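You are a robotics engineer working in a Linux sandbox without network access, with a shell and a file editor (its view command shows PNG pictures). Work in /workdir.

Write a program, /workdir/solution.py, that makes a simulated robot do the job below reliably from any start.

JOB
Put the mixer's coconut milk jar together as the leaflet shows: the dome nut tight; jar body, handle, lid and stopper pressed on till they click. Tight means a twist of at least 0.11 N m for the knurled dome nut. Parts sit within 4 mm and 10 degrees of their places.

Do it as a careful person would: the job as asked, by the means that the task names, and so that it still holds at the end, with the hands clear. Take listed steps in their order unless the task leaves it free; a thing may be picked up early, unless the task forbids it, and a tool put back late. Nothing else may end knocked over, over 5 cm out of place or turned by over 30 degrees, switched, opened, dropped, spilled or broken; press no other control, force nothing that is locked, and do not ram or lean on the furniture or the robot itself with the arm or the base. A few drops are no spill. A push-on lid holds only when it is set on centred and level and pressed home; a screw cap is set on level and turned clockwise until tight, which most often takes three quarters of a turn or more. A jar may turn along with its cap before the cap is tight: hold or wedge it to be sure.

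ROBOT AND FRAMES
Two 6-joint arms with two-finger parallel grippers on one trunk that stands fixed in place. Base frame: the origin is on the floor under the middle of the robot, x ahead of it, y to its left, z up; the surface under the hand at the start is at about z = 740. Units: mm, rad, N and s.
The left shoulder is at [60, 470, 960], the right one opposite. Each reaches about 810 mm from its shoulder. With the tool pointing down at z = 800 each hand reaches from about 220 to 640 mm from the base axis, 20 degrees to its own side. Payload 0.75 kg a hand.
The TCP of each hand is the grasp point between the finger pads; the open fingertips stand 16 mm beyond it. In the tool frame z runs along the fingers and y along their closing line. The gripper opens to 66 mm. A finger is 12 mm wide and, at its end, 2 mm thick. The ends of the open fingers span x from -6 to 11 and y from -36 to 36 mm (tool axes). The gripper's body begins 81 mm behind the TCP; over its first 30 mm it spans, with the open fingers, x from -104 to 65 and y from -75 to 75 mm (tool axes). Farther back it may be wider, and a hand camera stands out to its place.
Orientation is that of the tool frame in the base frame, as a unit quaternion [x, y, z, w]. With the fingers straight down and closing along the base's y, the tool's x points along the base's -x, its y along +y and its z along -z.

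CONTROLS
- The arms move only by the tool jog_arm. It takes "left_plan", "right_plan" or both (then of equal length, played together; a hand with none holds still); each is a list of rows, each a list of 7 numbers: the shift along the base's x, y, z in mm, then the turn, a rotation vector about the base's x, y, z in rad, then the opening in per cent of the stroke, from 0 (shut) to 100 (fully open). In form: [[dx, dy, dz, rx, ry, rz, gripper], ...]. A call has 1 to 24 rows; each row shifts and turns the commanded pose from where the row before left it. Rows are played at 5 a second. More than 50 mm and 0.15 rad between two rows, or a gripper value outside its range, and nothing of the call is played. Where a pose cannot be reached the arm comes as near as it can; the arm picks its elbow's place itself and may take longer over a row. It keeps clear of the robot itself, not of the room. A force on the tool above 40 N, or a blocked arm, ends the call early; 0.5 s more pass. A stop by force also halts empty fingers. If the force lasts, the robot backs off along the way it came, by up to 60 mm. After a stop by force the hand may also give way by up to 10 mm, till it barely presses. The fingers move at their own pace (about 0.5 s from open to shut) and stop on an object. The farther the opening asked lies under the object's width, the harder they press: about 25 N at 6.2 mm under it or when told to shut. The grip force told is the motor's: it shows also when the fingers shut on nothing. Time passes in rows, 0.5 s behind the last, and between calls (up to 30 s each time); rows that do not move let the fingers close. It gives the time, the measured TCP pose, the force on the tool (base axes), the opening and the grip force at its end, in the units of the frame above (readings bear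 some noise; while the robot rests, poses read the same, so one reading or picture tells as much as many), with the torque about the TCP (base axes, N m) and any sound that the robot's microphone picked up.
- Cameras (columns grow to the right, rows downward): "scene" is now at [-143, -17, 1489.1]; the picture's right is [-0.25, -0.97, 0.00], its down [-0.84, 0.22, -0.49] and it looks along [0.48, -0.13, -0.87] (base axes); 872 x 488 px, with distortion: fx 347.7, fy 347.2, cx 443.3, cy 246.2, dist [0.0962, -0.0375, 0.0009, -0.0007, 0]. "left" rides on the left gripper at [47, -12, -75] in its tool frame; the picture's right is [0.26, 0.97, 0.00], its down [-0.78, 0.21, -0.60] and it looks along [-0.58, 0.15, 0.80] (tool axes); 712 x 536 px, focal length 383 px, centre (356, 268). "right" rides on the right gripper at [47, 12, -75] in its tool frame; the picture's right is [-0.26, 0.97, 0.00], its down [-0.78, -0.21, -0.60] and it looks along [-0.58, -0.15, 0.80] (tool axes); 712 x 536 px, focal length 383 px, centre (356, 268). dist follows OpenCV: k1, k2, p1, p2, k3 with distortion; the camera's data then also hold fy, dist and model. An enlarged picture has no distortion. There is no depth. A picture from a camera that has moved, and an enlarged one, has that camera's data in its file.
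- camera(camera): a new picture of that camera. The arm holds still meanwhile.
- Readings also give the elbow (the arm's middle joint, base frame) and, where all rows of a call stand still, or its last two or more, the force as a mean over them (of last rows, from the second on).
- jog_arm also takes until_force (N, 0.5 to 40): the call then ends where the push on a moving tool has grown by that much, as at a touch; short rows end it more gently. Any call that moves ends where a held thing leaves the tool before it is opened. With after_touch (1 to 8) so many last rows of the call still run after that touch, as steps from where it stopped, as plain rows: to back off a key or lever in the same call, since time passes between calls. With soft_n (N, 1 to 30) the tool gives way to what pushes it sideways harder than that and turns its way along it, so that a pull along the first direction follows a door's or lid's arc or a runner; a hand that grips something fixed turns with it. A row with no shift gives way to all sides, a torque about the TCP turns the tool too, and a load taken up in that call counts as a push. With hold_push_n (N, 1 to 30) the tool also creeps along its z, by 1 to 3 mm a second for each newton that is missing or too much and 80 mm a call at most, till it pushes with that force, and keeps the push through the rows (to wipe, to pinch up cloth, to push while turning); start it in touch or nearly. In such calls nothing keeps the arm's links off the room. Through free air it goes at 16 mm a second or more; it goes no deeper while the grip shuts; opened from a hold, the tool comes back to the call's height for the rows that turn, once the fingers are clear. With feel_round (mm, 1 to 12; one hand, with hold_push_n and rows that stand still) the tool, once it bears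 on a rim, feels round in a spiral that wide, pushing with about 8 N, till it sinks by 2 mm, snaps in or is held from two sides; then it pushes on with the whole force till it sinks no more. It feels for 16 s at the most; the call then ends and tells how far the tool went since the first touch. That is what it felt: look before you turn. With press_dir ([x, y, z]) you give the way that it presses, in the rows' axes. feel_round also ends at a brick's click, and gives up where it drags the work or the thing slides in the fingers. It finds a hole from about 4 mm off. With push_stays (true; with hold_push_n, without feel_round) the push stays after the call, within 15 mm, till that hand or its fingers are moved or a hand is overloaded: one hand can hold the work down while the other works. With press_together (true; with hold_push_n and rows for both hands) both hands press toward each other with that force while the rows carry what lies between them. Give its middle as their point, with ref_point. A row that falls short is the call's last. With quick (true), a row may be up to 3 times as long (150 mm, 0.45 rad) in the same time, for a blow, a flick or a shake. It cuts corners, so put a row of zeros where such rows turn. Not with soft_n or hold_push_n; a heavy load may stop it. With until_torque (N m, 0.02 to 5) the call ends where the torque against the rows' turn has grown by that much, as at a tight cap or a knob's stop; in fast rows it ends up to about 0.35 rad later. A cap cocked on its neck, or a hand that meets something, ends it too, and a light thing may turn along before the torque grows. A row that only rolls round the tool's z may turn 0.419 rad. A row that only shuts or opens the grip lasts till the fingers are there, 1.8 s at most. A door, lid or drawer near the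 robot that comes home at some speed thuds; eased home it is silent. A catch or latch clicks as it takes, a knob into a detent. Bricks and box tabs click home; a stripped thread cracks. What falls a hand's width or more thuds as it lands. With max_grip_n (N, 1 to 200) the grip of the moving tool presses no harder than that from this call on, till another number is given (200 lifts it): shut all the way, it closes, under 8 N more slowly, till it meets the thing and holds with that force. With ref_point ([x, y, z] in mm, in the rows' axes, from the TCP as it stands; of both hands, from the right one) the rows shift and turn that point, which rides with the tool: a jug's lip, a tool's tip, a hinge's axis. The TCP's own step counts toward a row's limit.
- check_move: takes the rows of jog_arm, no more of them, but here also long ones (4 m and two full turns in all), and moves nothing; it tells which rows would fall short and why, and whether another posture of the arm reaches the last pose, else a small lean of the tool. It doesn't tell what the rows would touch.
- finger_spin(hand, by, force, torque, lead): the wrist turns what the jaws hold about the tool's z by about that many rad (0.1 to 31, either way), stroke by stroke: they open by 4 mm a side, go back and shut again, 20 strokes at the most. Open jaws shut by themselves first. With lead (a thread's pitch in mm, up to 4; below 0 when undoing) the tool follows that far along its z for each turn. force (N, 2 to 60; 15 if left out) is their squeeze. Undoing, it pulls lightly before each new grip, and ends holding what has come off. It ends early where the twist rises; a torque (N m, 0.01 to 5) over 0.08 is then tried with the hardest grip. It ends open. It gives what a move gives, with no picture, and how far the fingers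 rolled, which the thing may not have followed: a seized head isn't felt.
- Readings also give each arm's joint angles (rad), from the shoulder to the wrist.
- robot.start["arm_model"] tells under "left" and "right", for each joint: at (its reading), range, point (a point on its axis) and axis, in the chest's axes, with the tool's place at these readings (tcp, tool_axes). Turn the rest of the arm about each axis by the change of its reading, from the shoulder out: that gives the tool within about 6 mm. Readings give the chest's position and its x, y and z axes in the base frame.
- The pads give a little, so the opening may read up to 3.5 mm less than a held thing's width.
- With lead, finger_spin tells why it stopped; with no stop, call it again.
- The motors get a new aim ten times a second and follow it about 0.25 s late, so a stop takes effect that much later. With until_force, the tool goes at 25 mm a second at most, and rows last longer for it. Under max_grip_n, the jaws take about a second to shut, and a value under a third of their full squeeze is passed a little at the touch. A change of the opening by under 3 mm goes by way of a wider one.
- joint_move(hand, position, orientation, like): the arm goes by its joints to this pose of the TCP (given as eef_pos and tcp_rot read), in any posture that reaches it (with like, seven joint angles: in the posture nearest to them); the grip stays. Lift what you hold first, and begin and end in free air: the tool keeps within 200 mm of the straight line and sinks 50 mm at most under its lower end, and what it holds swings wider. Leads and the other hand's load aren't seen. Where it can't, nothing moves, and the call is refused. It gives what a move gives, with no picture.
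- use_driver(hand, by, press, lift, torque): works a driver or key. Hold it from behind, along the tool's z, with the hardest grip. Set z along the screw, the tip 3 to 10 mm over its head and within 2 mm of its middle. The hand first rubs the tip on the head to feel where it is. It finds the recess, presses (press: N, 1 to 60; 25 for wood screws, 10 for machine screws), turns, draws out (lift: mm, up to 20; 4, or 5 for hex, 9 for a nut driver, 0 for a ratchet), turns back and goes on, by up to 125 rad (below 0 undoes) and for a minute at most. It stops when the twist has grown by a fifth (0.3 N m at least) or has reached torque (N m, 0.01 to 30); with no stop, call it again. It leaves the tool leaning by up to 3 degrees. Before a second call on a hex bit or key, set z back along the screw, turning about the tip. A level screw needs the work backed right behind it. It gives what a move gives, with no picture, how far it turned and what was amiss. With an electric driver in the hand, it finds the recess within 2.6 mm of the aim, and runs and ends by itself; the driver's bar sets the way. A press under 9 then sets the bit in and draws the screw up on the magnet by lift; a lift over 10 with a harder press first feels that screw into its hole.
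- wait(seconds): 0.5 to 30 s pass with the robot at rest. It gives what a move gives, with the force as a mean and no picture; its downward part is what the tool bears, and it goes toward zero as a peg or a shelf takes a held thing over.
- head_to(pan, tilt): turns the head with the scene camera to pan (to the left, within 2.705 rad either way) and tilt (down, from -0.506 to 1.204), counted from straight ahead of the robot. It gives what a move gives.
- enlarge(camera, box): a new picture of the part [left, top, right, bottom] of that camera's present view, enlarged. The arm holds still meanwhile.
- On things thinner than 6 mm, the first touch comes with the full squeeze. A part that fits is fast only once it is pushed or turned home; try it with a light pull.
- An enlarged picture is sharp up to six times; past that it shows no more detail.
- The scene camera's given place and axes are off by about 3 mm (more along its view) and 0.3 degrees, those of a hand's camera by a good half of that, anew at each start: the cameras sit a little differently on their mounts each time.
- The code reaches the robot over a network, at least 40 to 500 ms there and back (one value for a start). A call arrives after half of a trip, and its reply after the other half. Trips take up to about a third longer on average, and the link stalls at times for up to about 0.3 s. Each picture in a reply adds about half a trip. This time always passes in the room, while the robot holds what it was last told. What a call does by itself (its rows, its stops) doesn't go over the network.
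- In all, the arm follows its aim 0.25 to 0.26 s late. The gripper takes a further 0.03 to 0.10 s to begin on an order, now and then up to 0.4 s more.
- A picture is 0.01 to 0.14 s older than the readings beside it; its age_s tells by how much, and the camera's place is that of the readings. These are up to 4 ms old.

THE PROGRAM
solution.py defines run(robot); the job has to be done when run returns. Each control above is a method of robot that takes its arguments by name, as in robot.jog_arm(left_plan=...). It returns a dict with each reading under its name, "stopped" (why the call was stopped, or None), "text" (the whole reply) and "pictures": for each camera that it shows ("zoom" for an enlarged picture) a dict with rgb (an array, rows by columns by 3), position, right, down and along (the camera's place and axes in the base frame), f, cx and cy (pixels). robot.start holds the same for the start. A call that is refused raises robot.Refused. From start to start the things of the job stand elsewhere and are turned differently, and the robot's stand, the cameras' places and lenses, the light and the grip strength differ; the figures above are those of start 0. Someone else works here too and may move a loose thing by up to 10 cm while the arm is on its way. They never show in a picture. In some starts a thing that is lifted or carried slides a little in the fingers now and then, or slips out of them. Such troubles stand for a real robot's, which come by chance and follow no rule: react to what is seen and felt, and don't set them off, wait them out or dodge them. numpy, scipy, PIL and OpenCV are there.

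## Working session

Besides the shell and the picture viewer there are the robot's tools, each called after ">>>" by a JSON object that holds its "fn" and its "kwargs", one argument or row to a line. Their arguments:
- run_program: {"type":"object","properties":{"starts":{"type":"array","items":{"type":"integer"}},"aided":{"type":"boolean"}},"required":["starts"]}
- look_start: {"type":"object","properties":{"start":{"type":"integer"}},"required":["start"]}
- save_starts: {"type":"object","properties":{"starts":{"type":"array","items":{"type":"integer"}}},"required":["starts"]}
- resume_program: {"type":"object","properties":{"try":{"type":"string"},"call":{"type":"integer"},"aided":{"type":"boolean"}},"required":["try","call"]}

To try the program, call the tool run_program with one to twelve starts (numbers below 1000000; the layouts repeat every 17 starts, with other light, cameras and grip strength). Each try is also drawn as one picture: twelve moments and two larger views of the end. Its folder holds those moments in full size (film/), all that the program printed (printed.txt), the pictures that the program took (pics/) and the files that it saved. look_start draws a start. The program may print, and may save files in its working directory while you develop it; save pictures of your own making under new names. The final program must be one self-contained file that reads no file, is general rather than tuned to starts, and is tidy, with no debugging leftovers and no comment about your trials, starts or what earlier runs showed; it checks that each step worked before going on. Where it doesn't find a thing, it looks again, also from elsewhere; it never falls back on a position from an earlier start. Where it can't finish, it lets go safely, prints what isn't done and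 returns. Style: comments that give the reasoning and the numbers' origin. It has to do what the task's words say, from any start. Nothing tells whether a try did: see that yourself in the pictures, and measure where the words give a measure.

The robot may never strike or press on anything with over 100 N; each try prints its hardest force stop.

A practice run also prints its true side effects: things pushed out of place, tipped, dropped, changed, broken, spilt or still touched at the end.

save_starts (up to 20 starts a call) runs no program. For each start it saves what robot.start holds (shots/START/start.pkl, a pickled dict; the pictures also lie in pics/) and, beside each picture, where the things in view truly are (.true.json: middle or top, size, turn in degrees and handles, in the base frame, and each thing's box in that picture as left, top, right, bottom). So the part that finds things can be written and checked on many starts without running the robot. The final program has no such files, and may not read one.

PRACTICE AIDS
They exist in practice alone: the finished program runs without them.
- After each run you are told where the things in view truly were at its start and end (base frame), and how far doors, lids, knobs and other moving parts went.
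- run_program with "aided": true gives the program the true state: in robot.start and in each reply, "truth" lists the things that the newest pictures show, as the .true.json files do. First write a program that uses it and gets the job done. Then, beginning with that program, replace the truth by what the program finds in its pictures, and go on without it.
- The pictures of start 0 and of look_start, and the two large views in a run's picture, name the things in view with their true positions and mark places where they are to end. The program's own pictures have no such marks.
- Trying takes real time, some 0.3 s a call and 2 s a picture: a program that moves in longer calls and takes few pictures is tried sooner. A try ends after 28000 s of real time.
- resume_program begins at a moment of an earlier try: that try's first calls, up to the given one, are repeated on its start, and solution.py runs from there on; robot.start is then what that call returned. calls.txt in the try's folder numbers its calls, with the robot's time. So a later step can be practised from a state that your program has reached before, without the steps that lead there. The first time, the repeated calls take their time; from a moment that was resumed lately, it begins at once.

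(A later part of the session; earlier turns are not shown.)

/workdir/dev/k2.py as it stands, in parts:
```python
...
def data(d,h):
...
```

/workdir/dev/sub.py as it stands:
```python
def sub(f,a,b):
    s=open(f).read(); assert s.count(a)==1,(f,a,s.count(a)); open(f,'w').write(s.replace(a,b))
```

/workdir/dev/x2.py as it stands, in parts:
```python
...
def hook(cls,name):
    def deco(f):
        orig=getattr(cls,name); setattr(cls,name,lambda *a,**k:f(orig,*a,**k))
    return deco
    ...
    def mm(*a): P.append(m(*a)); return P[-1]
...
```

>>> {"fn": "run_program", "kwargs": {
  "starts": [170,171,183,172,178],
  "aided": true
}}

```text
start 170: the program ran to its end; ended at 10 s after 12 calls; force stops 0; side effects: none; picture: runs/060_start170/film.png
truly, at the start (base frame, mm): jar foot middle [456.0, -72.0, 779.0], turned -103.0 degrees; black seal bush middle [328.0, -251.0, 763.0], turned -86.0 degrees; four-armed beater middle [337.0, -380.0, 763.0], turned -86.0 degrees; brass spacer middle [393.0, -246.0, 763.0], turned -86.0 degrees; two-armed beater middle [417.0, -375.0, 763.0], turned -86.0 degrees; red gasket middle [503.0, -368.0, 756.0], turned -108.0 degrees; filter sleeve middle [534.0, 298.0, 801.0], turned 103.0 degrees; knurled dome nut middle [282.0, -247.0, 762.0], turned -24.0 degrees; jar body middle [520.0, 152.0, 804.0], turned -97.0 degrees; jar handle middle [355.0, -30.0, 755.0], turned -164.0 degrees; milk jar lid middle [392.0, 292.0, 767.0], turned -97.0 degrees; white stopper middle [473.0, -250.0, 768.0], turned -171.0 degrees; jar parts board middle [458.0, 216.0, 788.0], turned -97.0 degrees; beater parts board middle [433.0, -319.0, 753.0], turned -86.0 degrees
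truly, at the end (base frame, mm): jar foot middle [456.0, -72.0, 779.0], turned -103.0 degrees; black seal bush middle [328.0, -251.0, 763.0], turned -86.0 degrees; four-armed beater middle [337.0, -380.0, 763.0], turned -86.0 degrees; brass spacer middle [393.0, -246.0, 763.0], turned -86.0 degrees; two-armed beater middle [417.0, -375.0, 763.0], turned -86.0 degrees; red gasket middle [503.0, -368.0, 756.0], turned -108.0 degrees; filter sleeve middle [534.0, 298.0, 801.0], turned 103.0 degrees; knurled dome nut middle [282.0, -247.0, 762.0], turned -24.0 degrees; jar body middle [520.0, 152.0, 804.0], turned -97.0 degrees; jar handle middle [355.0, -30.0, 755.0], turned -164.0 degrees; milk jar lid middle [392.0, 292.0, 767.0], turned -97.0 degrees; white stopper middle [473.0, -250.0, 768.0], turned -171.0 degrees; beater parts board middle [433.0, -319.0, 753.0], turned -86.0 degrees; jar parts board middle [458.0, 216.0, 788.0], turned -97.0 degrees; red tape gun middle [572.0, 618.0, 769.0], turned 0.0 degrees
EXC AttributeError("'Picture' object has no attribute 'rgb'")

start 171: the program ran to its end; ended at 13 s after 12 calls; force stops 0; side effects: none; picture: runs/060_start171/film.png
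truly, at the start (base frame, mm): jar foot middle [476.0, -47.0, 779.0], turned -91.0 degrees; black seal bush middle [338.0, -240.0, 763.0], turned -90.0 degrees; four-armed beater middle [338.0, -370.0, 763.0], turned -90.0 degrees; brass spacer middle [403.0, -240.0, 763.0], turned -90.0 degrees; two-armed beater middle [418.0, -370.0, 763.0], turned -90.0 degrees; red gasket middle [335.0, -142.0, 744.0], turned 79.0 degrees; filter sleeve middle [323.0, 110.0, 801.0], turned -59.0 degrees; knurled dome nut middle [582.0, -81.0, 750.0], turned 82.0 degrees; jar body middle [506.0, 353.0, 799.0], turned -157.0 degrees; jar handle middle [629.0, 197.0, 751.0], turned 90.0 degrees; milk jar lid middle [320.0, 266.0, 767.0], turned 178.0 degrees; white stopper middle [479.0, -481.0, 755.0], turned 144.0 degrees; jar parts board middle [411.0, 179.0, 788.0], turned -93.0 degrees; beater parts board middle [438.0, -315.0, 753.0], turned -90.0 degrees
truly, at the end (base frame, mm): jar foot middle [476.0, -47.0, 779.0], turned -91.0 degrees; black seal bush middle [338.0, -240.0, 763.0], turned -90.0 degrees; four-armed beater middle [338.0, -370.0, 763.0], turned -90.0 degrees; brass spacer middle [403.0, -240.0, 763.0], turned -90.0 degrees; two-armed beater middle [418.0, -370.0, 763.0], turned -90.0 degrees; red gasket middle [335.0, -142.0, 744.0], turned 79.0 degrees; filter sleeve middle [323.0, 110.0, 801.0], turned -59.0 degrees; knurled dome nut middle [582.0, -81.0, 750.0], turned 82.0 degrees; jar body middle [506.0, 353.0, 799.0], turned -157.0 degrees; jar handle middle [629.0, 197.0, 751.0], turned 90.0 degrees; milk jar lid middle [320.0, 266.0, 767.0], turned 178.0 degrees; white stopper middle [479.0, -481.0, 755.0], turned 144.0 degrees; beater parts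 board middle [438.0, -315.0, 753.0], turned -90.0 degrees; red tape gun middle [572.0, 618.0, 769.0], turned 0.0 degrees; jar parts board middle [411.0, 179.0, 788.0], turned -93.0 degrees
EXC AttributeError("'Picture' object has no attribute 'rgb'")

start 183: the program ran to its end; ended at 10 s after 12 calls; force stops 0; side effects: none; picture: runs/060_start183/film.png
truly, at the start (base frame, mm): jar foot middle [374.0, -139.0, 779.0], turned -144.0 degrees; black seal bush middle [289.0, -296.0, 763.0], turned -90.0 degrees; four-armed beater middle [289.0, -426.0, 763.0], turned -90.0 degrees; brass spacer middle [354.0, -296.0, 763.0], turned -90.0 degrees; two-armed beater middle [369.0, -426.0, 763.0], turned -90.0 degrees; red gasket middle [450.0, -319.0, 756.0], turned -53.0 degrees; filter sleeve middle [507.0, 303.0, 796.0], turned -161.0 degrees; knurled dome nut middle [571.0, -340.0, 750.0], turned -27.0 degrees; jar body middle [504.0, 79.0, 804.0], turned 97.0 degrees; jar handle middle [306.0, -1.0, 795.0], turned -31.0 degrees; milk jar lid middle [345.0, 268.0, 766.0], turned 122.0 degrees; white stopper middle [517.0, -196.0, 756.0], turned -90.0 degrees; jar parts board middle [417.0, 132.0, 788.0], turned -86.0 degrees; beater parts board middle [389.0, -371.0, 753.0], turned -90.0 degrees; jar leaflet middle [753.0, -163.0, 873.0], turned -87.0 degrees
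truly, at the end (base frame, mm): jar foot middle [374.0, -139.0, 779.0], turned -144.0 degrees; black seal bush middle [289.0, -296.0, 763.0], turned -90.0 degrees; four-armed beater middle [289.0, -426.0, 763.0], turned -90.0 degrees; brass spacer middle [354.0, -296.0, 763.0], turned -90.0 degrees; two-armed beater middle [369.0, -426.0, 763.0], turned -90.0 degrees; red gasket middle [450.0, -319.0, 756.0], turned -53.0 degrees; filter sleeve middle [507.0, 303.0, 796.0], turned -161.0 degrees; knurled dome nut middle [571.0, -340.0, 750.0], turned -27.0 degrees; jar body middle [504.0, 79.0, 804.0], turned 97.0 degrees; jar handle middle [306.0, -1.0, 795.0], turned -31.0 degrees; milk jar lid middle [345.0, 268.0, 766.0], turned 122.0 degrees; white stopper middle [517.0, -196.0, 756.0], turned -90.0 degrees; beater parts board middle [389.0, -371.0, 753.0], turned -90.0 degrees; red tape gun middle [522.0, 568.0, 769.0], turned 0.0 degrees; brown carton right bottom flap middle [407.0, 758.0, 744.0], turned to -0.0 degrees (shut 90.0, open 0.0)
truly, parts that move: brown carton right bottom flap turns from 90 (shut) to 0 (open) degrees: -0 at the start, -0 to -0 on the way, -0 at the end
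EXC AttributeError("'Picture' object has no attribute 'rgb'")

start 172: the program ran to its end; ended at 11 s after 12 calls; force stops 0; side effects: none; picture: runs/060_start172/film.png
truly, at the start (base frame, mm): jar foot middle [361.0, -80.0, 779.0], turned -106.0 degrees; black seal bush middle [309.0, -264.0, 763.0], turned -88.0 degrees; four-armed beater middle [314.0, -394.0, 763.0], turned -88.0 degrees; brass spacer middle [374.0, -262.0, 763.0], turned -88.0 degrees; two-armed beater middle [394.0, -391.0, 763.0], turned -88.0 degrees; red gasket middle [537.0, -416.0, 756.0], turned 146.0 degrees; filter sleeve middle [500.0, 348.0, 795.0], turned 135.0 degrees; knurled dome nut middle [470.0, -154.0, 752.0], turned -4.0 degrees; jar body middle [555.0, 110.0, 804.0], turned 116.0 degrees; jar handle middle [487.0, -2.0, 755.0], turned -22.0 degrees; milk jar lid middle [361.0, 208.0, 767.0], turned 98.0 degrees; white stopper middle [624.0, -102.0, 756.0], turned 77.0 degrees; jar parts board middle [438.0, 180.0, 788.0], turned -90.0 degrees; beater parts board middle [412.0, -335.0, 753.0], turned -88.0 degrees
truly, at the end (base frame, mm): jar foot middle [361.0, -80.0, 779.0], turned -106.0 degrees; black seal bush middle [309.0, -264.0, 763.0], turned -88.0 degrees; four-armed beater middle [314.0, -394.0, 763.0], turned -88.0 degrees; brass spacer middle [374.0, -262.0, 763.0], turned -88.0 degrees; two-armed beater middle [394.0, -391.0, 763.0], turned -88.0 degrees; red gasket middle [537.0, -416.0, 756.0], turned 146.0 degrees; filter sleeve middle [500.0, 348.0, 795.0], turned 135.0 degrees; knurled dome nut middle [470.0, -154.0, 752.0], turned -4.0 degrees; jar body middle [555.0, 110.0, 804.0], turned 116.0 degrees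; jar handle middle [487.0, -2.0, 755.0], turned -22.0 degrees; milk jar lid middle [361.0, 208.0, 767.0], turned 98.0 degrees; white stopper middle [624.0, -102.0, 756.0], turned 77.0 degrees; beater parts board middle [412.0, -335.0, 753.0], turned -88.0 degrees; red tape gun middle [571.0, 619.0, 769.0], turned 0.0 degrees; jar parts board middle [438.0, 180.0, 788.0], turned -90.0 degrees
EXC AttributeError("'Picture' object has no attribute 'rgb'")

start 178: the program ran to its end; ended at 9 s after 12 calls; force stops 0; side effects: none; picture: runs/060_start178/film.png
truly, at the start (base frame, mm): jar foot middle [372.0, -122.0, 779.0], turned 171.0 degrees; black seal bush middle [321.0, -266.0, 763.0], turned -89.0 degrees; four-armed beater middle [324.0, -396.0, 763.0], turned -89.0 degrees; brass spacer middle [386.0, -265.0, 763.0], turned -89.0 degrees; two-armed beater middle [404.0, -395.0, 763.0], turned -89.0 degrees; red gasket middle [564.0, -288.0, 756.0], turned 166.0 degrees; filter sleeve middle [590.0, 282.0, 796.0], turned -92.0 degrees; knurled dome nut middle [550.0, -171.0, 750.0], turned -98.0 degrees; jar body middle [563.0, 150.0, 804.0], turned -16.0 degrees; jar handle middle [575.0, -65.0, 751.0], turned -76.0 degrees; milk jar lid middle [371.0, 224.0, 767.0], turned -93.0 degrees; white stopper middle [363.0, -489.0, 756.0], turned 54.0 degrees; beater parts board middle [423.0, -339.0, 753.0], turned -89.0 degrees; jar parts board middle [443.0, 155.0, 788.0], turned -93.0 degrees; jar leaflet middle [778.0, -64.0, 873.0], turned -92.0 degrees
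truly, at the end (base frame, mm): jar foot middle [372.0, -122.0, 779.0], turned 171.0 degrees; black seal bush middle [321.0, -266.0, 763.0], turned -89.0 degrees; four-armed beater middle [324.0, -396.0, 763.0], turned -89.0 degrees; brass spacer middle [386.0, -265.0, 763.0], turned -89.0 degrees; two-armed beater middle [404.0, -395.0, 763.0], turned -89.0 degrees; red gasket middle [564.0, -288.0, 756.0], turned 166.0 degrees; filter sleeve middle [590.0, 282.0, 796.0], turned -92.0 degrees; knurled dome nut middle [550.0, -171.0, 750.0], turned -98.0 degrees; jar body middle [563.0, 150.0, 804.0], turned -16.0 degrees; jar handle middle [575.0, -65.0, 751.0], turned -76.0 degrees; milk jar lid middle [371.0, 224.0, 767.0], turned -93.0 degrees; white stopper middle [363.0, -489.0, 756.0], turned 54.0 degrees; beater parts board middle [423.0, -339.0, 753.0], turned -89.0 degrees; red tape gun middle [572.0, 618.0, 769.0], turned 0.0 degrees; jar parts board middle [443.0, 155.0, 788.0], turned -93.0 degrees
EXC AttributeError("'Picture' object has no attribute 'rgb'")
```

```bash
cd /workdir/dev; ls; cat fin.sh mk.sh; cat efoot.py; cat x2.py | head -150
```

```text
b1.py
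base.py
c1.py
c2.py
cal_007_start0.pkl
cal_007_start17.pkl
crowd_handle.pkl
crowd_nut.pkl
crowd_stopper.pkl
d1.py
d2.py
d3.py
dall.sh
dbg.py
e1.py
e10.py
e11.py
e12.py
e13.py
e14.py
e15.py
e16.py
e17.py
e18.py
e19.py
e2.py
e20.py
e21.py
e22.py
e23.py
e3.py
e30.py
e4.py
e5.py
e53.py
e6.py
e7.py
e8.py
e9.py
edrop.py
efoot.py
efull.py
einj.py
eshort.py
fin.sh
g1.py
g2.py
g3.pkl
g3.py
g4.py
gfit_shapes.py
h1.py
h2.py
h3.py
harness.py
k1.py
k2.py
k3.py
k4.py
k5.py
k6.py
k7.py
k8.py
kin0.py
lg.py
lgv.py
mk.sh
mock.py
mon.sh
n1.py
n2.py
n3.py
nuts.pkl
nutv.py
o1.txt
o2.txt
off.py
old
p1.py
p2.py
p3.py
pl.py
pl17.txt
pl20.txt
pl26.txt
plv.py
pn.py
pw.py
q1.py
q2.py
r1.py
r2.py
rp.py
s10_geom.py
s20_solids.py
s30_kin.py
s40_vision.py
s42_parts.py
s45_scene.py
s50_arm.py
s55_link.py
s60_plan.py
s70_work.py
s80_job.py
sc17.pkl
sc18.pkl
sc19.pkl
sc20.pkl
sc21.pkl
sc22.pkl
sc23.pkl
sc24.pkl
sc25.pkl
sc26.pkl
sc27.pkl
sc28.pkl
sc29.pkl
sc30.pkl
sc31.pkl
sc32.pkl
sc33.pkl
scn17.pkl
scn18.pkl
scn19.pkl
scn20.pkl
scn21.pkl
scn22.pkl
scn23.pkl
scn24.pkl
scn25.pkl
scn26.pkl
scn27.pkl
scn28.pkl
scn29.pkl
scn30.pkl
scn31.pkl
scn32.pkl
scn33.pkl
sec.sh
sfit.py
smoke.py
sub.py
sv.py
t1.py
top.py
v1.py
x0.py
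x1.py
x2.py
#!/bin/bash
cd /workdir/dev; cat s[0-9][0-9]_*.py > ../solution.py; python3 -m py_compile ../solution.py
python3 - <<'PY'
import ast,re,collections
src=open('/workdir/solution.py').read(); t=ast.parse(src)
loads=collections.Counter()
stores={}
for n in ast.walk(t):
    if isinstance(n,ast.Name):
        if isinstance(n.ctx,ast.Load): loads[n.id]+=1
        else: stores.setdefault(n.id,n.lineno)
    elif isinstance(n,ast.Attribute):
        if isinstance(n.ctx,ast.Load): loads[n.attr]+=1
        else: stores.setdefault(n.attr,n.lineno)
    elif isinstance(n,(ast.FunctionDef,ast.ClassDef)): stores.setdefault(n.name,n.lineno)
    elif isinstance(n,ast.alias): stores.setdefault(n.asname or n.name,0)
print('unused',[(k,v) for k,v in stores.items() if not loads[k]])
import builtins
args={a.arg for n in ast.walk(t) if isinstance(n,ast.arguments) for a in n.args+n.kwonlyargs+[x for x in (n.vararg,n.kwarg) if x]}
print('undefined',{n.id for n in ast.walk(t) if isinstance(n,ast.Name) and n.id not in stores and n.id not in args and not hasattr(builtins,n.id)})
for f in ast.walk(t):
    if isinstance(f,ast.FunctionDef):
        used={n.id for n in ast.walk(f) if isinstance(n,ast.Name) and isinstance(n.ctx,ast.Load)}
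        u=[a.arg for a in f.args.args if a.arg not in used]+[n.id for n in ast.walk(f) if isinstance(n,ast.Name) and isinstance(n.ctx,ast.Store) and n.id not in used and n.id!='_']
        if u: print(f.name,f.lineno,u)
print('lines',src.count('\n'),'longest',max(map(len,src.split('\n'))))
for i,l in enumerate(src.split('\n'),1):
    if re.search(r'(#|""").*\b(trial|tries|runs|start \d|debug|TODO|earlier run|showed)\b',l): print(i,l)
PY
#!/bin/bash
cd /workdir/dev; cat s[0-9][0-9]_*.py harness.py "$@" > ../solution.py; python3 -m py_compile ../solution.py
ST=int(os.getcwd().split('start')[-1]); MAXSET[0]=3
WHICH={170:(0,40),171:(1,-50),183:(1,150),172:(2,0),178:(3,100)}[ST]; INJ=[0]
class Stop(Exception): pass
@hook(Job,'insert')
def _(o,H,arm,step):
    if step is STEPS[WHICH[0]] and not INJ[0]:
        INJ[0]=1; H.check_hold(arm)
        way=WHICH[1]*DEG if WHICH[0]!=2 else yaw_of(H.foot.world())+45*DEG
        arm.line(shifted(arm.tool,24*heading(way))); arm.line(shifted(arm.tool,-EZ*12)); arm.grip(arm.width+10); arm.grip(0)
        raise Setback('INJECTED DROP')
    o(H,arm,step)
@hook(Job,'fit_part')
def _(o,H,step):
    o(H,step)
    if step is STEPS[WHICH[0]]: raise Stop()
@hook(Scene,'search_foot')
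def _(o,sc,part,*a):
    t=time.process_time(); o(sc,part,*a); lg(' INFOOT %.0fs'%(time.process_time()-t),None if part.pose is None else (part.centre(),yaw_of(part.pose)/DEG,angle_between(part.pose[:3,2],EZ)/DEG),tr(part.name,'foot'))
def main(rb):
    try: job_run(rb)
    except (Stop,RuntimeError) as e: print(repr(e))
# ---- logging hooks
NSHOT=[0]; LOGF=open('log.txt','w')
def lg(*a): print(*a,file=LOGF,flush=True)
def tr(*names):
    t=RB.last.get('truth'); t=t['things'] if isinstance(t,dict) else t
    return ' TRUE '+' | '.join('%s %s y%s t%s'%(x['name'][-6:],[int(v) for v in x['centre']],x['yaw'],x['tilt']) for x in t if any(n in x['name'] for n in names) and 'board' not in x['name'] and 'leaflet' not in x['name']) if t else ''
def shot(pics,H,things=None):
    NSHOT[0]+=1; allt=H.scene.known()+H.hands(); show=H.scene.known()+[f for a in H.arms for f in a.fingers]
    ims=[draw(p,show,allt,spacing=7) for p in pics]; cv2.imwrite('look%03d.jpg'%NSHOT[0],np.hstack([cv2.resize(i,None,fx=480/len(i),fy=480/len(i))[:479] for i in ims]),[1,80])
def hook(cls,name):
    def deco(f):
        orig=getattr(cls,name); setattr(cls,name,lambda *a,**k:f(orig,*a,**k))
    return deco
D=lambda s:'%.1fmm %.1fd'%(norm(s[:3]),norm(s[3:])/DEG)
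def where(p): return 'NONE' if p.pose is None else '%s y%.0f t%.0f'%(p.centre().round(),yaw_of(p.world())/DEG,angle_between(p.world()[:3,2],EZ)/DEG)
CUR=[None]
@hook(Handler,'look')
def _(o,H,arm,close=None,seek=None,**k):
    before=arm.tool; rel={p:p.pose for p in H.scene.known()}
    sh=o(H,arm,close,seek,**k); shot(H.pictures,H); st=CUR[0]
    W=[p for p in sh if p in (close,seek) or (st and p.name in (st.name,st.on)) or (not st and p.name=='foot')]
    off=H.offset(st).round(1) if st and H.scene[st.name].pose is not None and norm(H.offset(st)[:2])<30 else None
    lg('  L%d #%d'%(NSHOT[0],RB.count()),arm.name[0],D(step_between(before,arm.tool)),'|',' | '.join('%s %.2f/%d %s'%(p.name[:6],*sh[p],D(step_between(rel[p],p.pose))) for p in W),'' if off is None else 'off %s rot %s'%(off,(step_between(H.seat(st),H.scene[st.name].world())[3:]/DEG).round(1)),tr(st.name,st.on) if off is not None else '')
    return sh
@hook(Handler,'survey')
def _(o,H):
    m=H.link.mosaic; P=[]
    def mm(*a): P.append(m(*a)); return P[-1]
    H.link.mosaic=mm; o(H); del H.link.mosaic; NSHOT[0]+=1; cv2.imwrite('look%03d.jpg'%NSHOT[0],draw(P[0],H.scene.known(),H.scene.known()))
    lg('SURVEY L%d #%d'%(NSHOT[0],RB.count()),'; '.join('%s %s'%(n[:6],where(p)) for n,p in H.scene.parts.items() if p.rides_with is None))
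@hook(Scene,'search')
def _(o,sc,part,colours,second=None,hands=()):
    b=where(part); t=time.time(); r=o(sc,part,colours,second,hands)
    if hands:
        shot([colours.picture]+[second]*(second is not None),HH[0])
        lg(' INSPECT L%d #%d %.0fs'%(NSHOT[0],RB.count(),time.time()-t),part.name,b,'->',where(part),tr(part.name))
    return r
@hook(Planner,'plan')
def _(o,P,*a,**k):
    t=time.time(); m,c=o(P,*a,**k); L=lambda T,i: round(angle_between((T@P.grips.poses[i])[:3,2],-EZ)/DEG)
    lg(' PLAN %s %.1fs cost %.1f'%(P.part.name,time.time()-t,c),' '.join('(%s %d %d>%d %s%s)'%(x.arm.name[0],x.index,L(x.start,x.index),L(x.goal,x.index),x.goal[:2,3].round(),' AIR' if x.in_air else '' if x.final else x.goal[2,:3].round(1)) for x in m)); return m,c
@hook(Handler,'take')
def _(o,H,m):
    o(H,m); lg(' TOOK w%.1f'%m.arm.width,'q',m.arm.q,'inhand',(step_between(inv(m.grip),inv(m.arm.tool)@m.part.world())*[1,1,1,57.3,57.3,57.3]).round(1),where(m.part),tr(m.part.name))
@hook(Link,'call')
def _(o,L,control,**k):
    r=o(L,control,**k)
    for l in r['text'].split('\n'):
        if 'heard' in l: lg('  #%d'%RB.count(),l[:100],[a.force for a in L.arms if a.hold])
    if r['stopped']: lg('  #%d STOP'%RB.count(),r['stopped'])
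    return r
@hook(Arm,'press')
def _(o,a,w,s,f): o(a,w,s,f); lg('  press',f,a.force,a.tool[:3,3].round(1),'w %.1f'%a.width,tr(CUR[0].name,CUR[0].on))
@hook(Arm,'roll')
def _(o,a,*to,**k): t=o(a,*to,**k); lg('  roll',k,'twist %.3f'%t,'z %.1f w %.1f'%(a.tool[2,3],a.width),a.force); return t
@hook(Job,'misfit')
def _(o,H,a,s): m=o(H,a,s); lg(' MISFIT %.1f'%m); return m
@hook(Job,'insert')
def _(o,H,arm,step): lg(' INSERT q',arm.q); checkpoint('in_'+step.name[:4],(H.link,H)); o(H,arm,step)
@hook(Job,'fit_part')
def _(o,H,step):
    CUR[0]=step; lg('=====',step.name,'#%d'%RB.count(),'t%.0f'%RB.clock)
    if step.name not in SEEN_CP: SEEN_CP.add(step.name); checkpoint(step.name[:4],(H.link,H))
    try: o(H,step)
    except Setback as e: lg('SETBACK #%d'%RB.count(),e,'@',[f.name for f in traceback.extract_tb(e.__traceback__) if f.name not in('_','<lambda>')]); raise
    lg(' DONE',tr(step.name,step.on)); print(step.name[:4],end=' ')
SEEN_CP=set(); HH=[None]
def steps_from(H,name,only=None):
    HH[0]=H; k=[s.name[:4] for s in STEPS].index(name[:4])
    for step in STEPS[k:][:only]: H.attempt(H.fit_part,step)
    H.withdraw()
@hook(Job,'work')
def _(o,H):
    HH[0]=H
    try: o(H)
    finally:
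        import resource; lg('END t%.0f calls %d cpu %.0f mem %d catches %s'%(RB.clock,RB.count(),time.process_time(),resource.getrusage(0).ru_maxrss/1024,H.link.catches))
@hook(Job,'site_foot')
def _(o,H,*a):
    try: o(H,*a)
    except Setback as e: lg('SETBACK #%d'%RB.count(),e,'@',[f.name for f in traceback.extract_tb(e.__traceback__) if f.name not in('_','<lambda>')]); raise
NSET=[0]; MAXSET=[5]
@hook(Handler,'recover')
def _(o,H):
    NSET[0]+=1
    if NSET[0]>MAXSET[0]: raise RuntimeError('dev abort')
    lg('RECOVER #%d'%RB.count()); o(H)
@hook(Scene,'find_turn')
def _(o,sc,part,*a):
    b=part.world(); r=o(sc,part,*a)
    if r: lg('  TURN',part.name,'%.0f'%(wrap(yaw_of(part.world())-yaw_of(b))/DEG))
    return r
@hook(Handler,'sight_hand')
def _(o,H,arm,*a):
    r=o(H,arm,*a)
    if r: lg('  SIGHT',D(step_between(r[0],arm.camera.pose)))
    return r
@hook(Handler,'reconsider')
def _(o,H,part,*a):
    b=part.pose; r=o(H,part,*a)
    if r and len(a[0])>1: lg('  RECONSIDER',part.name,D(step_between(b,part.pose)))
    return r
import fcntl,ctypes
_libc=ctypes.CDLL('libc.so.6'); _libc.mallopt(-3,1<<20); _libc.mallopt(-1,4<<20)
@hook(Handler,'survey')
def _(o,H):
    for a in H.arms: H.park(a)
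    with open('/tmp/survey%d.lock'%(os.getpid()%3),'w') as f:
        fcntl.flock(f,fcntl.LOCK_EX); o(H)
    _libc.malloc_trim(0)
@hook(Handler,'rake')
def _(o,H,part):
    lg(' RAKE #%d'%RB.count(),where(part),tr(part.name)); o(H,part); lg(' RAKED #%d'%RB.count(),where(part),tr(part.name))
```

```bash
cd /workdir/dev; for f in s[0-9][0-9]_*.py; do diff -u old/c15c/$f $f; done
```

```text
--- old/c15c/s42_parts.py	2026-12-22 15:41:57.260541474 +0000
+++ s42_parts.py	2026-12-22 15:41:57.288132892 +0000
@@ -50,6 +50,8 @@
     "leaflet": [Hull(WHITE, [(x, y + d, z) for x in (-210, 210) for y, z in ((0, 0), (122, 265)) for d in (0, 1)])],
 }
 FURNITURE = ("large board", "small board", "leaflet")
+# These can fall into the foot, between its spindle and its wall.
+SMALL = (*PEGS, "nut")
 # The turn about z after which a part looks the same; the others are round.
 PERIODS = {"foot": np.pi / 2, "four-armed beater": np.pi / 2, "two-armed beater": np.pi,
            "body": 2 * np.pi, "handle": 2 * np.pi, **dict.fromkeys(FURNITURE, 2 * np.pi)}
--- old/c15c/s45_scene.py	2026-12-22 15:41:57.260658674 +0000
+++ s45_scene.py	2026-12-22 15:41:57.287449792 +0000
@@ -241,6 +241,29 @@
             if part.name in ("foot", "body"):
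                 self.find_turn(part, [picture] + [second] * (second is not None), hands)
 
+    def search_foot(self, part, pictures, hands):
+        """On the foot's steel floor the colours tell nothing: try a small part's edges all round the spindle, lying every way."""
+        part.pose, near, candidates, results = None, pictures[0], [], []
+        foot, others = self["foot"].world(), self.known() + hands
+        for up in part.ups:
+            period = max(part.period, 1e-3) if abs(up[2]) == 1 else 2 * np.pi
+            for R in turns(EZ, np.arange(0, period, (15 if part.period else 30) * DEG)) @ turn_between(up, EZ):
+                for way in np.arange(16) * 22.5 * DEG:
+                    # The floor is 31 mm up, and the middle between spindle and wall 27 mm out.
+                    middle = apply(foot, 27 * heading(way) + EZ * (32 + R[2] @ part.middle - (part.points @ R[2]).min()))
+                    part.pose = pose(middle - R @ part.middle, R)
+                    shift, merit = best_shift(near, [part], others, 9 * near.f / norm(middle - near.camera.pose[:3, 3]))
+                    candidates.append((merit, shifted(part.pose, near.point_at(near.pixel_of(middle) + shift, middle[2]) - middle)))
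+        for _, part.pose in sorted(candidates, key=lambda candidate: -candidate[0])[:16]:
+            share = overall(fit(pictures, [part], others, {part: (part.pose, spread(5, 12))}, (20, 14, 9, 6, 4, 3))[0])
+            if share > part.least_share + 0.15 and self.is_in_foot(part) and not part.is_refuted():
+                results.append((share, part.pose))
+        part.pose, part.spread = max(results, key=lambda result: result[0], default=(0, None))[1], spread(3, 5)
+
+    def is_in_foot(self, part):
+        foot = self["foot"]
+        return part.name in SMALL and foot.pose is not None and 12 < norm((part.centre() - foot.centre())[:2]) < 47
+
     def settle(self, part, eye, doubt=7.0):
         """Set how sure a pose is: to doubt degrees, and as many mm in depth. A thing that lies nearly flat on level ground lies quite flat."""
         part.spread, sight = spread(3, doubt), unit(part.centre() - eye)
--- old/c15c/s60_plan.py	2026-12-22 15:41:57.261025594 +0000
+++ s60_plan.py	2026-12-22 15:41:57.292024332 +0000
@@ -138,12 +138,12 @@
 class Move:
     """A plan to take a part from one pose to another with one grip. It ends at a goal (final), in the air or on the table."""
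 
-    def __init__(self, arm, part, index, start, goal, lift, drop, final, in_air):
+    def __init__(self, arm, part, index, start, goal, lift, drop, final, in_air, gap=TAKING):
         self.arm, self.part, self.index, self.start, self.goal = arm, part, index, start, goal
         self.lift, self.drop, self.final, self.in_air = lift, drop, final, in_air
         grips = GRIPS[part.name]
         self.grip, self.width = grips.poses[index], grips.widths[index]
-        self.opening, self.release = self.width + TAKING, self.width + RELEASING
+        self.opening, self.release = self.width + gap, self.width + RELEASING
 
 
 class Planner:
@@ -162,6 +162,8 @@
         self.own_tree = cKDTree(self.own)
         self.shapes = {width + gap: hand_shape(width + gap) for width in set(self.grips.widths) for gap in (0, RELEASING, TAKING)}
         self.fouled, self.checked = {}, {}
+        # Inside the foot the fingers have no room to open wide.
+        self.gap = RELEASING if scene.is_in_foot(part) else TAKING
         self.holder = next((arm for arm in arms if arm.hold is not None and arm.hold.part is part), None)
         if self.holder:
             # What counts now is how the part has come to sit in the fingers.
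@@ -271,7 +273,7 @@
         costs[costs > 25] = np.inf
         values, givers = np.r_[np.full(first, np.inf), np.ones(ends - first) * goal_costs], {}
         for node, index in zip(*np.nonzero(np.isfinite(costs).any(axis=1))):
-            costs[node, :, index] += self.crowding(poses[node], index, TAKING if node < first else RELEASING)
+            costs[node, :, index] += self.crowding(poses[node], index, self.gap if node < first else RELEASING)
         if self.holder:
             costs[0] = np.inf
             costs[0, self.arms.index(self.holder), self.holder.hold.index] = 0
@@ -293,8 +295,8 @@
                     crowding = self.crowding(poses[node], index)
                     costs[slice(None) if self.fouled[index] else node, :, index] += crowding
                 done |= unchecked
-        return [Move(self.arms[k], self.part, index, poses[a], poses[b], self.rise(poses[a]), self.rise(poses[b]), b < ends, b in givers)
-                for a, k, index, b in chain], cost
+        return [Move(self.arms[k], self.part, index, poses[a], poses[b], self.rise(poses[a]), self.rise(poses[b]),
+                     b < ends, b in givers, self.gap) for a, k, index, b in chain], cost
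 
     def _cheapest(self, costs, values, starts, givers):
         """Work back from the goals, a move at a time; gives (from, arm, grip, to) for each move from one of the first poses."""
--- old/c15c/s70_work.py	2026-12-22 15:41:57.261151794 +0000
+++ s70_work.py	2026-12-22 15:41:57.289324812 +0000
@@ -160,16 +160,22 @@
         return arm
 
     def hunt(self, part):
-        """The head cannot see a part: look for it with the hands' cameras, all over the table."""
+        """The head cannot see a part: look for it with the hands' cameras, in the foot and all over the table."""
+        if part.name in SMALL:
+            self.look(self.inspect(self.scene["foot"]), close=self.scene["foot"], head=True)
+            self.scene.search_foot(part, self.pictures[1:], self.hands())
+            if part.pose is not None:
+                return
         for y, x in ((y, x) for y in (-120, 80, -320, 260, -520) for x in (540, 340)):
             try:
                 wide = self.link.picture(self.view(np.array([x, y, TABLE_Z]), 330))
             except Setback:
                 continue
             self.scene.search(part, self.colours(wide, None, part), hands=self.hands())
-            if part.pose is not None:
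+            # Far from the middle of the view, too few edges show to tell one thing from another.
+            if part.pose is not None and norm(part.centre()[:2] - [x, y]) < 220:
                 return
-        part.refuted = []
+        part.pose, part.refuted = None, []
         raise Setback("the %s is nowhere to be seen" % part.name)
 
     # ----- moving
--- old/c15c/s80_job.py	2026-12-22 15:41:57.261266774 +0000
+++ s80_job.py	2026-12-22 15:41:57.293476612 +0000
@@ -227,7 +227,7 @@
 
     def tighten(self, arm):
         """Run the nut down, nearly a turn with each grip, till the twist has risen."""
-        foot, (spot, opening), idle = self.foot, NUT.touch, []
+        foot, nut, (spot, opening), idle = self.foot, self.scene["nut"], NUT.touch, []
         pad = np.array([0.5, 0, PAD[2]])
         for _ in range(12):
             if arm.hold is None:
@@ -237,9 +237,16 @@
                 R = turn_between(arm.tool[:3, 2], -EZ) @ arm.tool[:3, :3]
                 self.aim(arm, pose(apply(foot.world(), NUT.at + spot) - R @ pad, R), pad, 1.0)
                 arm.grip(0)
+                # The nut is 24.6 mm wide, the hub under it 18.5 mm.
+                if arm.width < 21:
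+                    arm.grip(opening)
+                    self.back_off(arm)
+                    nut.pose = nut.rides_with = None
+                    del self.brought[NUT]
+                    raise Setback("the nut has come off the spindle")
             else:
                 self.attach(NUT, 5)
-                arm.hold, self.scene["nut"].spread = None, spread((0.3, 0.3, 1), 0.5)
+                arm.hold, nut.spread = None, spread((0.3, 0.3, 1), 0.5)
             # The first 4 strokes cannot reach the seat. After them, bearing down keeps the foot from turning along too soon.
             self.strokes += 1
             before = apply(arm.tool, pad)
```

```bash
cd /workdir/dev; cat > /tmp/e.py <<'E'
from sub import sub
sub('s80_job.py','''                # The nut is 24.6 mm wide, the hub under it 18.5 mm.
                if arm.width < 21:''','''                # The nut is 24.6 mm wide and may read 3.5 mm less; the hub under it is 18.5 mm wide.
                if arm.width < 19.8:''')
E
PYTHONPATH=. python3 /tmp/e.py; grep -n "class Picture" -A14 s40_vision.py; grep -n "rgb" harness.py dbg.py | head
```

```text
43:class Picture:
44-    """A pinhole picture; camera is the Thing whose pose is the viewpoint."""
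45-
46-    def __init__(self, data, camera):
47-        self.camera, self.size = camera, np.array(data["rgb"].shape[1::-1])
48-        self.f, self.centre = data["f"], np.array([data["cx"], data["cy"]]) - 0.5
49-        self.features, self.blurred = colour_features(data["rgb"]), {}
50-
51-    def project(self, in_camera):
52-        return self.f * in_camera[..., :2] / np.maximum(in_camera[..., 2:], 1) + self.centre
53-
54-    def pixel_of(self, points):
55-        return self.project(apply(inv(self.camera.pose), points))
56-
57-    def point_at(self, pixel, z):
harness.py:10:        d=dict(d); d['pictures']={c:{k:v for k,v in p.items() if k!='rgb'} for c,p in d.get('pictures',{}).items()}; return d
dbg.py:3:    d=json.load(open(path[:-4]+'.json')); d['rgb']=cv2.imread(path)[:,:,::-1].copy()
dbg.py:7:    e=Edges(pic,things,scene,spacing); im=pic.rgb[:,:,::-1].copy()
```

```bash
cd /workdir/dev; cat >> x2.py <<'E'
@hook(Picture,'__init__')
def _(o,p,data,camera): o(p,data,camera); p.rgb=data['rgb']
E
./mk.sh x2.py efoot.py
```

```text
(no output)
```

>>> {"fn": "run_program", "kwargs": {
  "starts": [170,171,183,172,178],
  "aided": true
}}

```text
start 170: the program ran to its end; ended at 154 s after 147 calls; force stops 0; side effects: none; picture: runs/061_start170/film.png
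truly, at the start (base frame, mm): jar foot middle [456.0, -72.0, 779.0], turned -103.0 degrees; black seal bush middle [328.0, -251.0, 763.0], turned -86.0 degrees; four-armed beater middle [337.0, -380.0, 763.0], turned -86.0 degrees; brass spacer middle [393.0, -246.0, 763.0], turned -86.0 degrees; two-armed beater middle [417.0, -375.0, 763.0], turned -86.0 degrees; red gasket middle [503.0, -368.0, 756.0], turned -108.0 degrees; filter sleeve middle [534.0, 298.0, 801.0], turned 103.0 degrees; knurled dome nut middle [282.0, -247.0, 762.0], turned -24.0 degrees; jar body middle [520.0, 152.0, 804.0], turned -97.0 degrees; jar handle middle [355.0, -30.0, 755.0], turned -164.0 degrees; milk jar lid middle [392.0, 292.0, 767.0], turned -97.0 degrees; white stopper middle [473.0, -250.0, 768.0], turned -171.0 degrees; jar parts board middle [458.0, 216.0, 788.0], turned -97.0 degrees; beater parts board middle [433.0, -319.0, 753.0], turned -86.0 degrees
truly, at the end (base frame, mm): jar foot middle [400.0, -121.0, 779.0], turned 166.0 degrees; black seal bush middle [400.0, -121.0, 778.0], turned -92.0 degrees; four-armed beater middle [337.0, -381.0, 763.0], turned -86.0 degrees; brass spacer middle [392.0, -246.0, 763.0], turned -86.0 degrees; two-armed beater middle [417.0, -375.0, 763.0], turned -86.0 degrees; red gasket middle [503.0, -368.0, 756.0], turned -108.0 degrees; filter sleeve middle [534.0, 298.0, 801.0], turned 103.0 degrees; knurled dome nut middle [281.0, -248.0, 762.0], turned -24.0 degrees; jar body middle [520.0, 152.0, 804.0], turned -97.0 degrees; jar handle middle [355.0, -30.0, 755.0], turned -164.0 degrees; milk jar lid middle [392.0, 292.0, 767.0], turned -97.0 degrees; white stopper middle [473.0, -251.0, 768.0], turned -171.0 degrees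; beater parts board middle [433.0, -319.0, 753.0], turned -86.0 degrees; jar parts board middle [458.0, 216.0, 788.0], turned -97.0 degrees; jar leaflet middle [782.0, -4.0, 873.0], turned -101.0 degrees; red tape gun middle [572.0, 618.0, 769.0], turned 0.0 degrees
INJECTED DROP
bush Stop()

start 171: the program ran to its end; ended at 378 s after 277 calls; force stops 0; side effects: none; picture: runs/061_start171/film.png
truly, at the start (base frame, mm): jar foot middle [476.0, -47.0, 779.0], turned -91.0 degrees; black seal bush middle [338.0, -240.0, 763.0], turned -90.0 degrees; four-armed beater middle [338.0, -370.0, 763.0], turned -90.0 degrees; brass spacer middle [403.0, -240.0, 763.0], turned -90.0 degrees; two-armed beater middle [418.0, -370.0, 763.0], turned -90.0 degrees; red gasket middle [335.0, -142.0, 744.0], turned 79.0 degrees; filter sleeve middle [323.0, 110.0, 801.0], turned -59.0 degrees; knurled dome nut middle [582.0, -81.0, 750.0], turned 82.0 degrees; jar body middle [506.0, 353.0, 799.0], turned -157.0 degrees; jar handle middle [629.0, 197.0, 751.0], turned 90.0 degrees; milk jar lid middle [320.0, 266.0, 767.0], turned 178.0 degrees; white stopper middle [479.0, -481.0, 755.0], turned 144.0 degrees; jar parts board middle [411.0, 179.0, 788.0], turned -93.0 degrees; beater parts board middle [438.0, -315.0, 753.0], turned -90.0 degrees
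truly, at the end (base frame, mm): jar foot middle [497.0, -274.0, 791.0], turned 151.0 degrees; black seal bush middle [497.0, -273.0, 790.0], turned -20.0 degrees; four-armed beater middle [498.0, -297.0, 792.0], turned -134.0 degrees; brass spacer middle [403.0, -240.0, 763.0], turned -90.0 degrees; two-armed beater middle [418.0, -370.0, 763.0], turned -90.0 degrees; red gasket middle [335.0, -142.0, 744.0], turned 79.0 degrees; filter sleeve middle [323.0, 110.0, 801.0], turned -59.0 degrees; knurled dome nut middle [582.0, -81.0, 750.0], turned 82.0 degrees; jar body middle [506.0, 353.0, 799.0], turned -157.0 degrees; jar handle middle [629.0, 197.0, 751.0], turned 90.0 degrees; milk jar lid middle [320.0, 266.0, 767.0], turned 178.0 degrees; white stopper middle [479.0, -481.0, 755.0], turned 144.0 degrees; beater parts board middle [438.0, -315.0, 753.0], turned -90.0 degrees; jar parts board middle [411.0, 179.0, 788.0], turned -93.0 degrees; jar leaflet middle [764.0, -73.0, 873.0], turned -87.0 degrees; red tape gun middle [572.0, 618.0, 769.0], turned 0.0 degrees
bush INJECTED DROP
the four-armed beater is not where it was
the four-armed beater is nowhere to be seen
the four-armed beater is not where it was
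RuntimeError('dev abort')

start 183: the program ran to its end; ended at 165 s after 167 calls; force stops 0; side effects: none; picture: runs/061_start183/film.png
truly, at the start (base frame, mm): jar foot middle [374.0, -139.0, 779.0], turned -144.0 degrees; black seal bush middle [289.0, -296.0, 763.0], turned -90.0 degrees; four-armed beater middle [289.0, -426.0, 763.0], turned -90.0 degrees; brass spacer middle [354.0, -296.0, 763.0], turned -90.0 degrees; two-armed beater middle [369.0, -426.0, 763.0], turned -90.0 degrees; red gasket middle [450.0, -319.0, 756.0], turned -53.0 degrees; filter sleeve middle [507.0, 303.0, 796.0], turned -161.0 degrees; knurled dome nut middle [571.0, -340.0, 750.0], turned -27.0 degrees; jar body middle [504.0, 79.0, 804.0], turned 97.0 degrees; jar handle middle [306.0, -1.0, 795.0], turned -31.0 degrees; milk jar lid middle [345.0, 268.0, 766.0], turned 122.0 degrees; white stopper middle [517.0, -196.0, 756.0], turned -90.0 degrees; jar parts board middle [417.0, 132.0, 788.0], turned -86.0 degrees; beater parts board middle [389.0, -371.0, 753.0], turned -90.0 degrees; jar leaflet middle [753.0, -163.0, 873.0], turned -87.0 degrees
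truly, at the end (base frame, mm): jar foot middle [371.0, -136.0, 779.0], turned -143.0 degrees; black seal bush middle [371.0, -136.0, 778.0], turned -63.0 degrees; four-armed beater middle [371.0, -136.0, 787.0], turned 37.0 degrees; brass spacer middle [354.0, -296.0, 763.0], turned -90.0 degrees; two-armed beater middle [369.0, -426.0, 763.0], turned -90.0 degrees; red gasket middle [450.0, -319.0, 756.0], turned -53.0 degrees; filter sleeve middle [507.0, 303.0, 796.0], turned -161.0 degrees; knurled dome nut middle [571.0, -340.0, 750.0], turned -27.0 degrees; jar body middle [504.0, 79.0, 804.0], turned 97.0 degrees; jar handle middle [306.0, -1.0, 795.0], turned -31.0 degrees; milk jar lid middle [345.0, 268.0, 766.0], turned 122.0 degrees; white stopper middle [517.0, -196.0, 756.0], turned -90.0 degrees; beater parts board middle [389.0, -371.0, 753.0], turned -90.0 degrees; jar parts board middle [417.0, 132.0, 788.0], turned -86.0 degrees; red tape gun middle [522.0, 568.0, 769.0], turned 0.0 degrees; jar leaflet middle [753.0, -163.0, 873.0], turned -87.0 degrees
truly, parts that move: brown carton right bottom flap turns from 90 (shut) to 0 (open) degrees: -0 at the start, -0 to -0 on the way, -0 at the end
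bush INJECTED DROP
four Stop()

start 172: the program ran to its end; ended at 195 s after 177 calls; force stops 0; side effects: none; picture: runs/061_start172/film.png
truly, at the start (base frame, mm): jar foot middle [361.0, -80.0, 779.0], turned -106.0 degrees; black seal bush middle [309.0, -264.0, 763.0], turned -88.0 degrees; four-armed beater middle [314.0, -394.0, 763.0], turned -88.0 degrees; brass spacer middle [374.0, -262.0, 763.0], turned -88.0 degrees; two-armed beater middle [394.0, -391.0, 763.0], turned -88.0 degrees; red gasket middle [537.0, -416.0, 756.0], turned 146.0 degrees; filter sleeve middle [500.0, 348.0, 795.0], turned 135.0 degrees; knurled dome nut middle [470.0, -154.0, 752.0], turned -4.0 degrees; jar body middle [555.0, 110.0, 804.0], turned 116.0 degrees; jar handle middle [487.0, -2.0, 755.0], turned -22.0 degrees; milk jar lid middle [361.0, 208.0, 767.0], turned 98.0 degrees; white stopper middle [624.0, -102.0, 756.0], turned 77.0 degrees; jar parts board middle [438.0, 180.0, 788.0], turned -90.0 degrees; beater parts board middle [412.0, -335.0, 753.0], turned -88.0 degrees
truly, at the end (base frame, mm): jar foot middle [328.0, -35.0, 779.0], turned -93.0 degrees; black seal bush middle [328.0, -35.0, 778.0], turned -31.0 degrees; four-armed beater middle [328.0, -36.0, 787.0], turned -93.0 degrees; brass spacer middle [308.0, -19.0, 779.0], turned -29.0 degrees; two-armed beater middle [393.0, -391.0, 763.0], turned -88.0 degrees; red gasket middle [536.0, -416.0, 756.0], turned 146.0 degrees; filter sleeve middle [500.0, 348.0, 795.0], turned 135.0 degrees; jar body middle [555.0, 110.0, 804.0], turned 116.0 degrees; jar handle middle [487.0, -2.0, 755.0], turned -22.0 degrees; milk jar lid middle [361.0, 208.0, 767.0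], turned 98.0 degrees; beater parts board middle [411.0, -336.0, 753.0], turned -88.0 degrees; jar parts board middle [438.0, 180.0, 788.0], turned -90.0 degrees; red tape gun middle [571.0, 619.0, 769.0], turned 0.0 degrees; jar leaflet middle [777.0, 37.0, 873.0], turned -87.0 degrees
bush four INJECTED DROP
spac Stop()

start 178: the program ran to its end; ended at 188 s after 194 calls; force stops 0; side effects: none; picture: runs/061_start178/film.png
truly, at the start (base frame, mm): jar foot middle [372.0, -122.0, 779.0], turned 171.0 degrees; black seal bush middle [321.0, -266.0, 763.0], turned -89.0 degrees; four-armed beater middle [324.0, -396.0, 763.0], turned -89.0 degrees; brass spacer middle [386.0, -265.0, 763.0], turned -89.0 degrees; two-armed beater middle [404.0, -395.0, 763.0], turned -89.0 degrees; red gasket middle [564.0, -288.0, 756.0], turned 166.0 degrees; filter sleeve middle [590.0, 282.0, 796.0], turned -92.0 degrees; knurled dome nut middle [550.0, -171.0, 750.0], turned -98.0 degrees; jar body middle [563.0, 150.0, 804.0], turned -16.0 degrees; jar handle middle [575.0, -65.0, 751.0], turned -76.0 degrees; milk jar lid middle [371.0, 224.0, 767.0], turned -93.0 degrees; white stopper middle [363.0, -489.0, 756.0], turned 54.0 degrees; beater parts board middle [423.0, -339.0, 753.0], turned -89.0 degrees; jar parts board middle [443.0, 155.0, 788.0], turned -93.0 degrees; jar leaflet middle [778.0, -64.0, 873.0], turned -92.0 degrees
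truly, at the end (base frame, mm): jar foot middle [324.0, -58.0, 779.0], turned -179.0 degrees; black seal bush middle [324.0, -59.0, 778.0], turned -87.0 degrees; four-armed beater middle [325.0, -58.0, 787.0], turned -89.0 degrees; brass spacer middle [324.0, -58.0, 795.0], turned -69.0 degrees; two-armed beater middle [321.0, -28.0, 774.0], turned -171.0 degrees; red gasket middle [564.0, -288.0, 756.0], turned 166.0 degrees; filter sleeve middle [590.0, 282.0, 796.0], turned -92.0 degrees; jar body middle [563.0, 150.0, 804.0], turned -16.0 degrees; jar handle middle [575.0, -65.0, 751.0], turned -76.0 degrees; milk jar lid middle [371.0, 224.0, 767.0], turned -93.0 degrees; white stopper middle [363.0, -489.0, 756.0], turned 54.0 degrees; beater parts board middle [423.0, -340.0, 753.0], turned -89.0 degrees; jar parts board middle [443.0, 155.0, 788.0], turned -93.0 degrees; red tape gun middle [572.0, 618.0, 769.0], turned 0.0 degrees; jar leaflet middle [778.0, -64.0, 873.0], turned -92.0 degrees
bush four spac INJECTED DROP
two- Stop()
```

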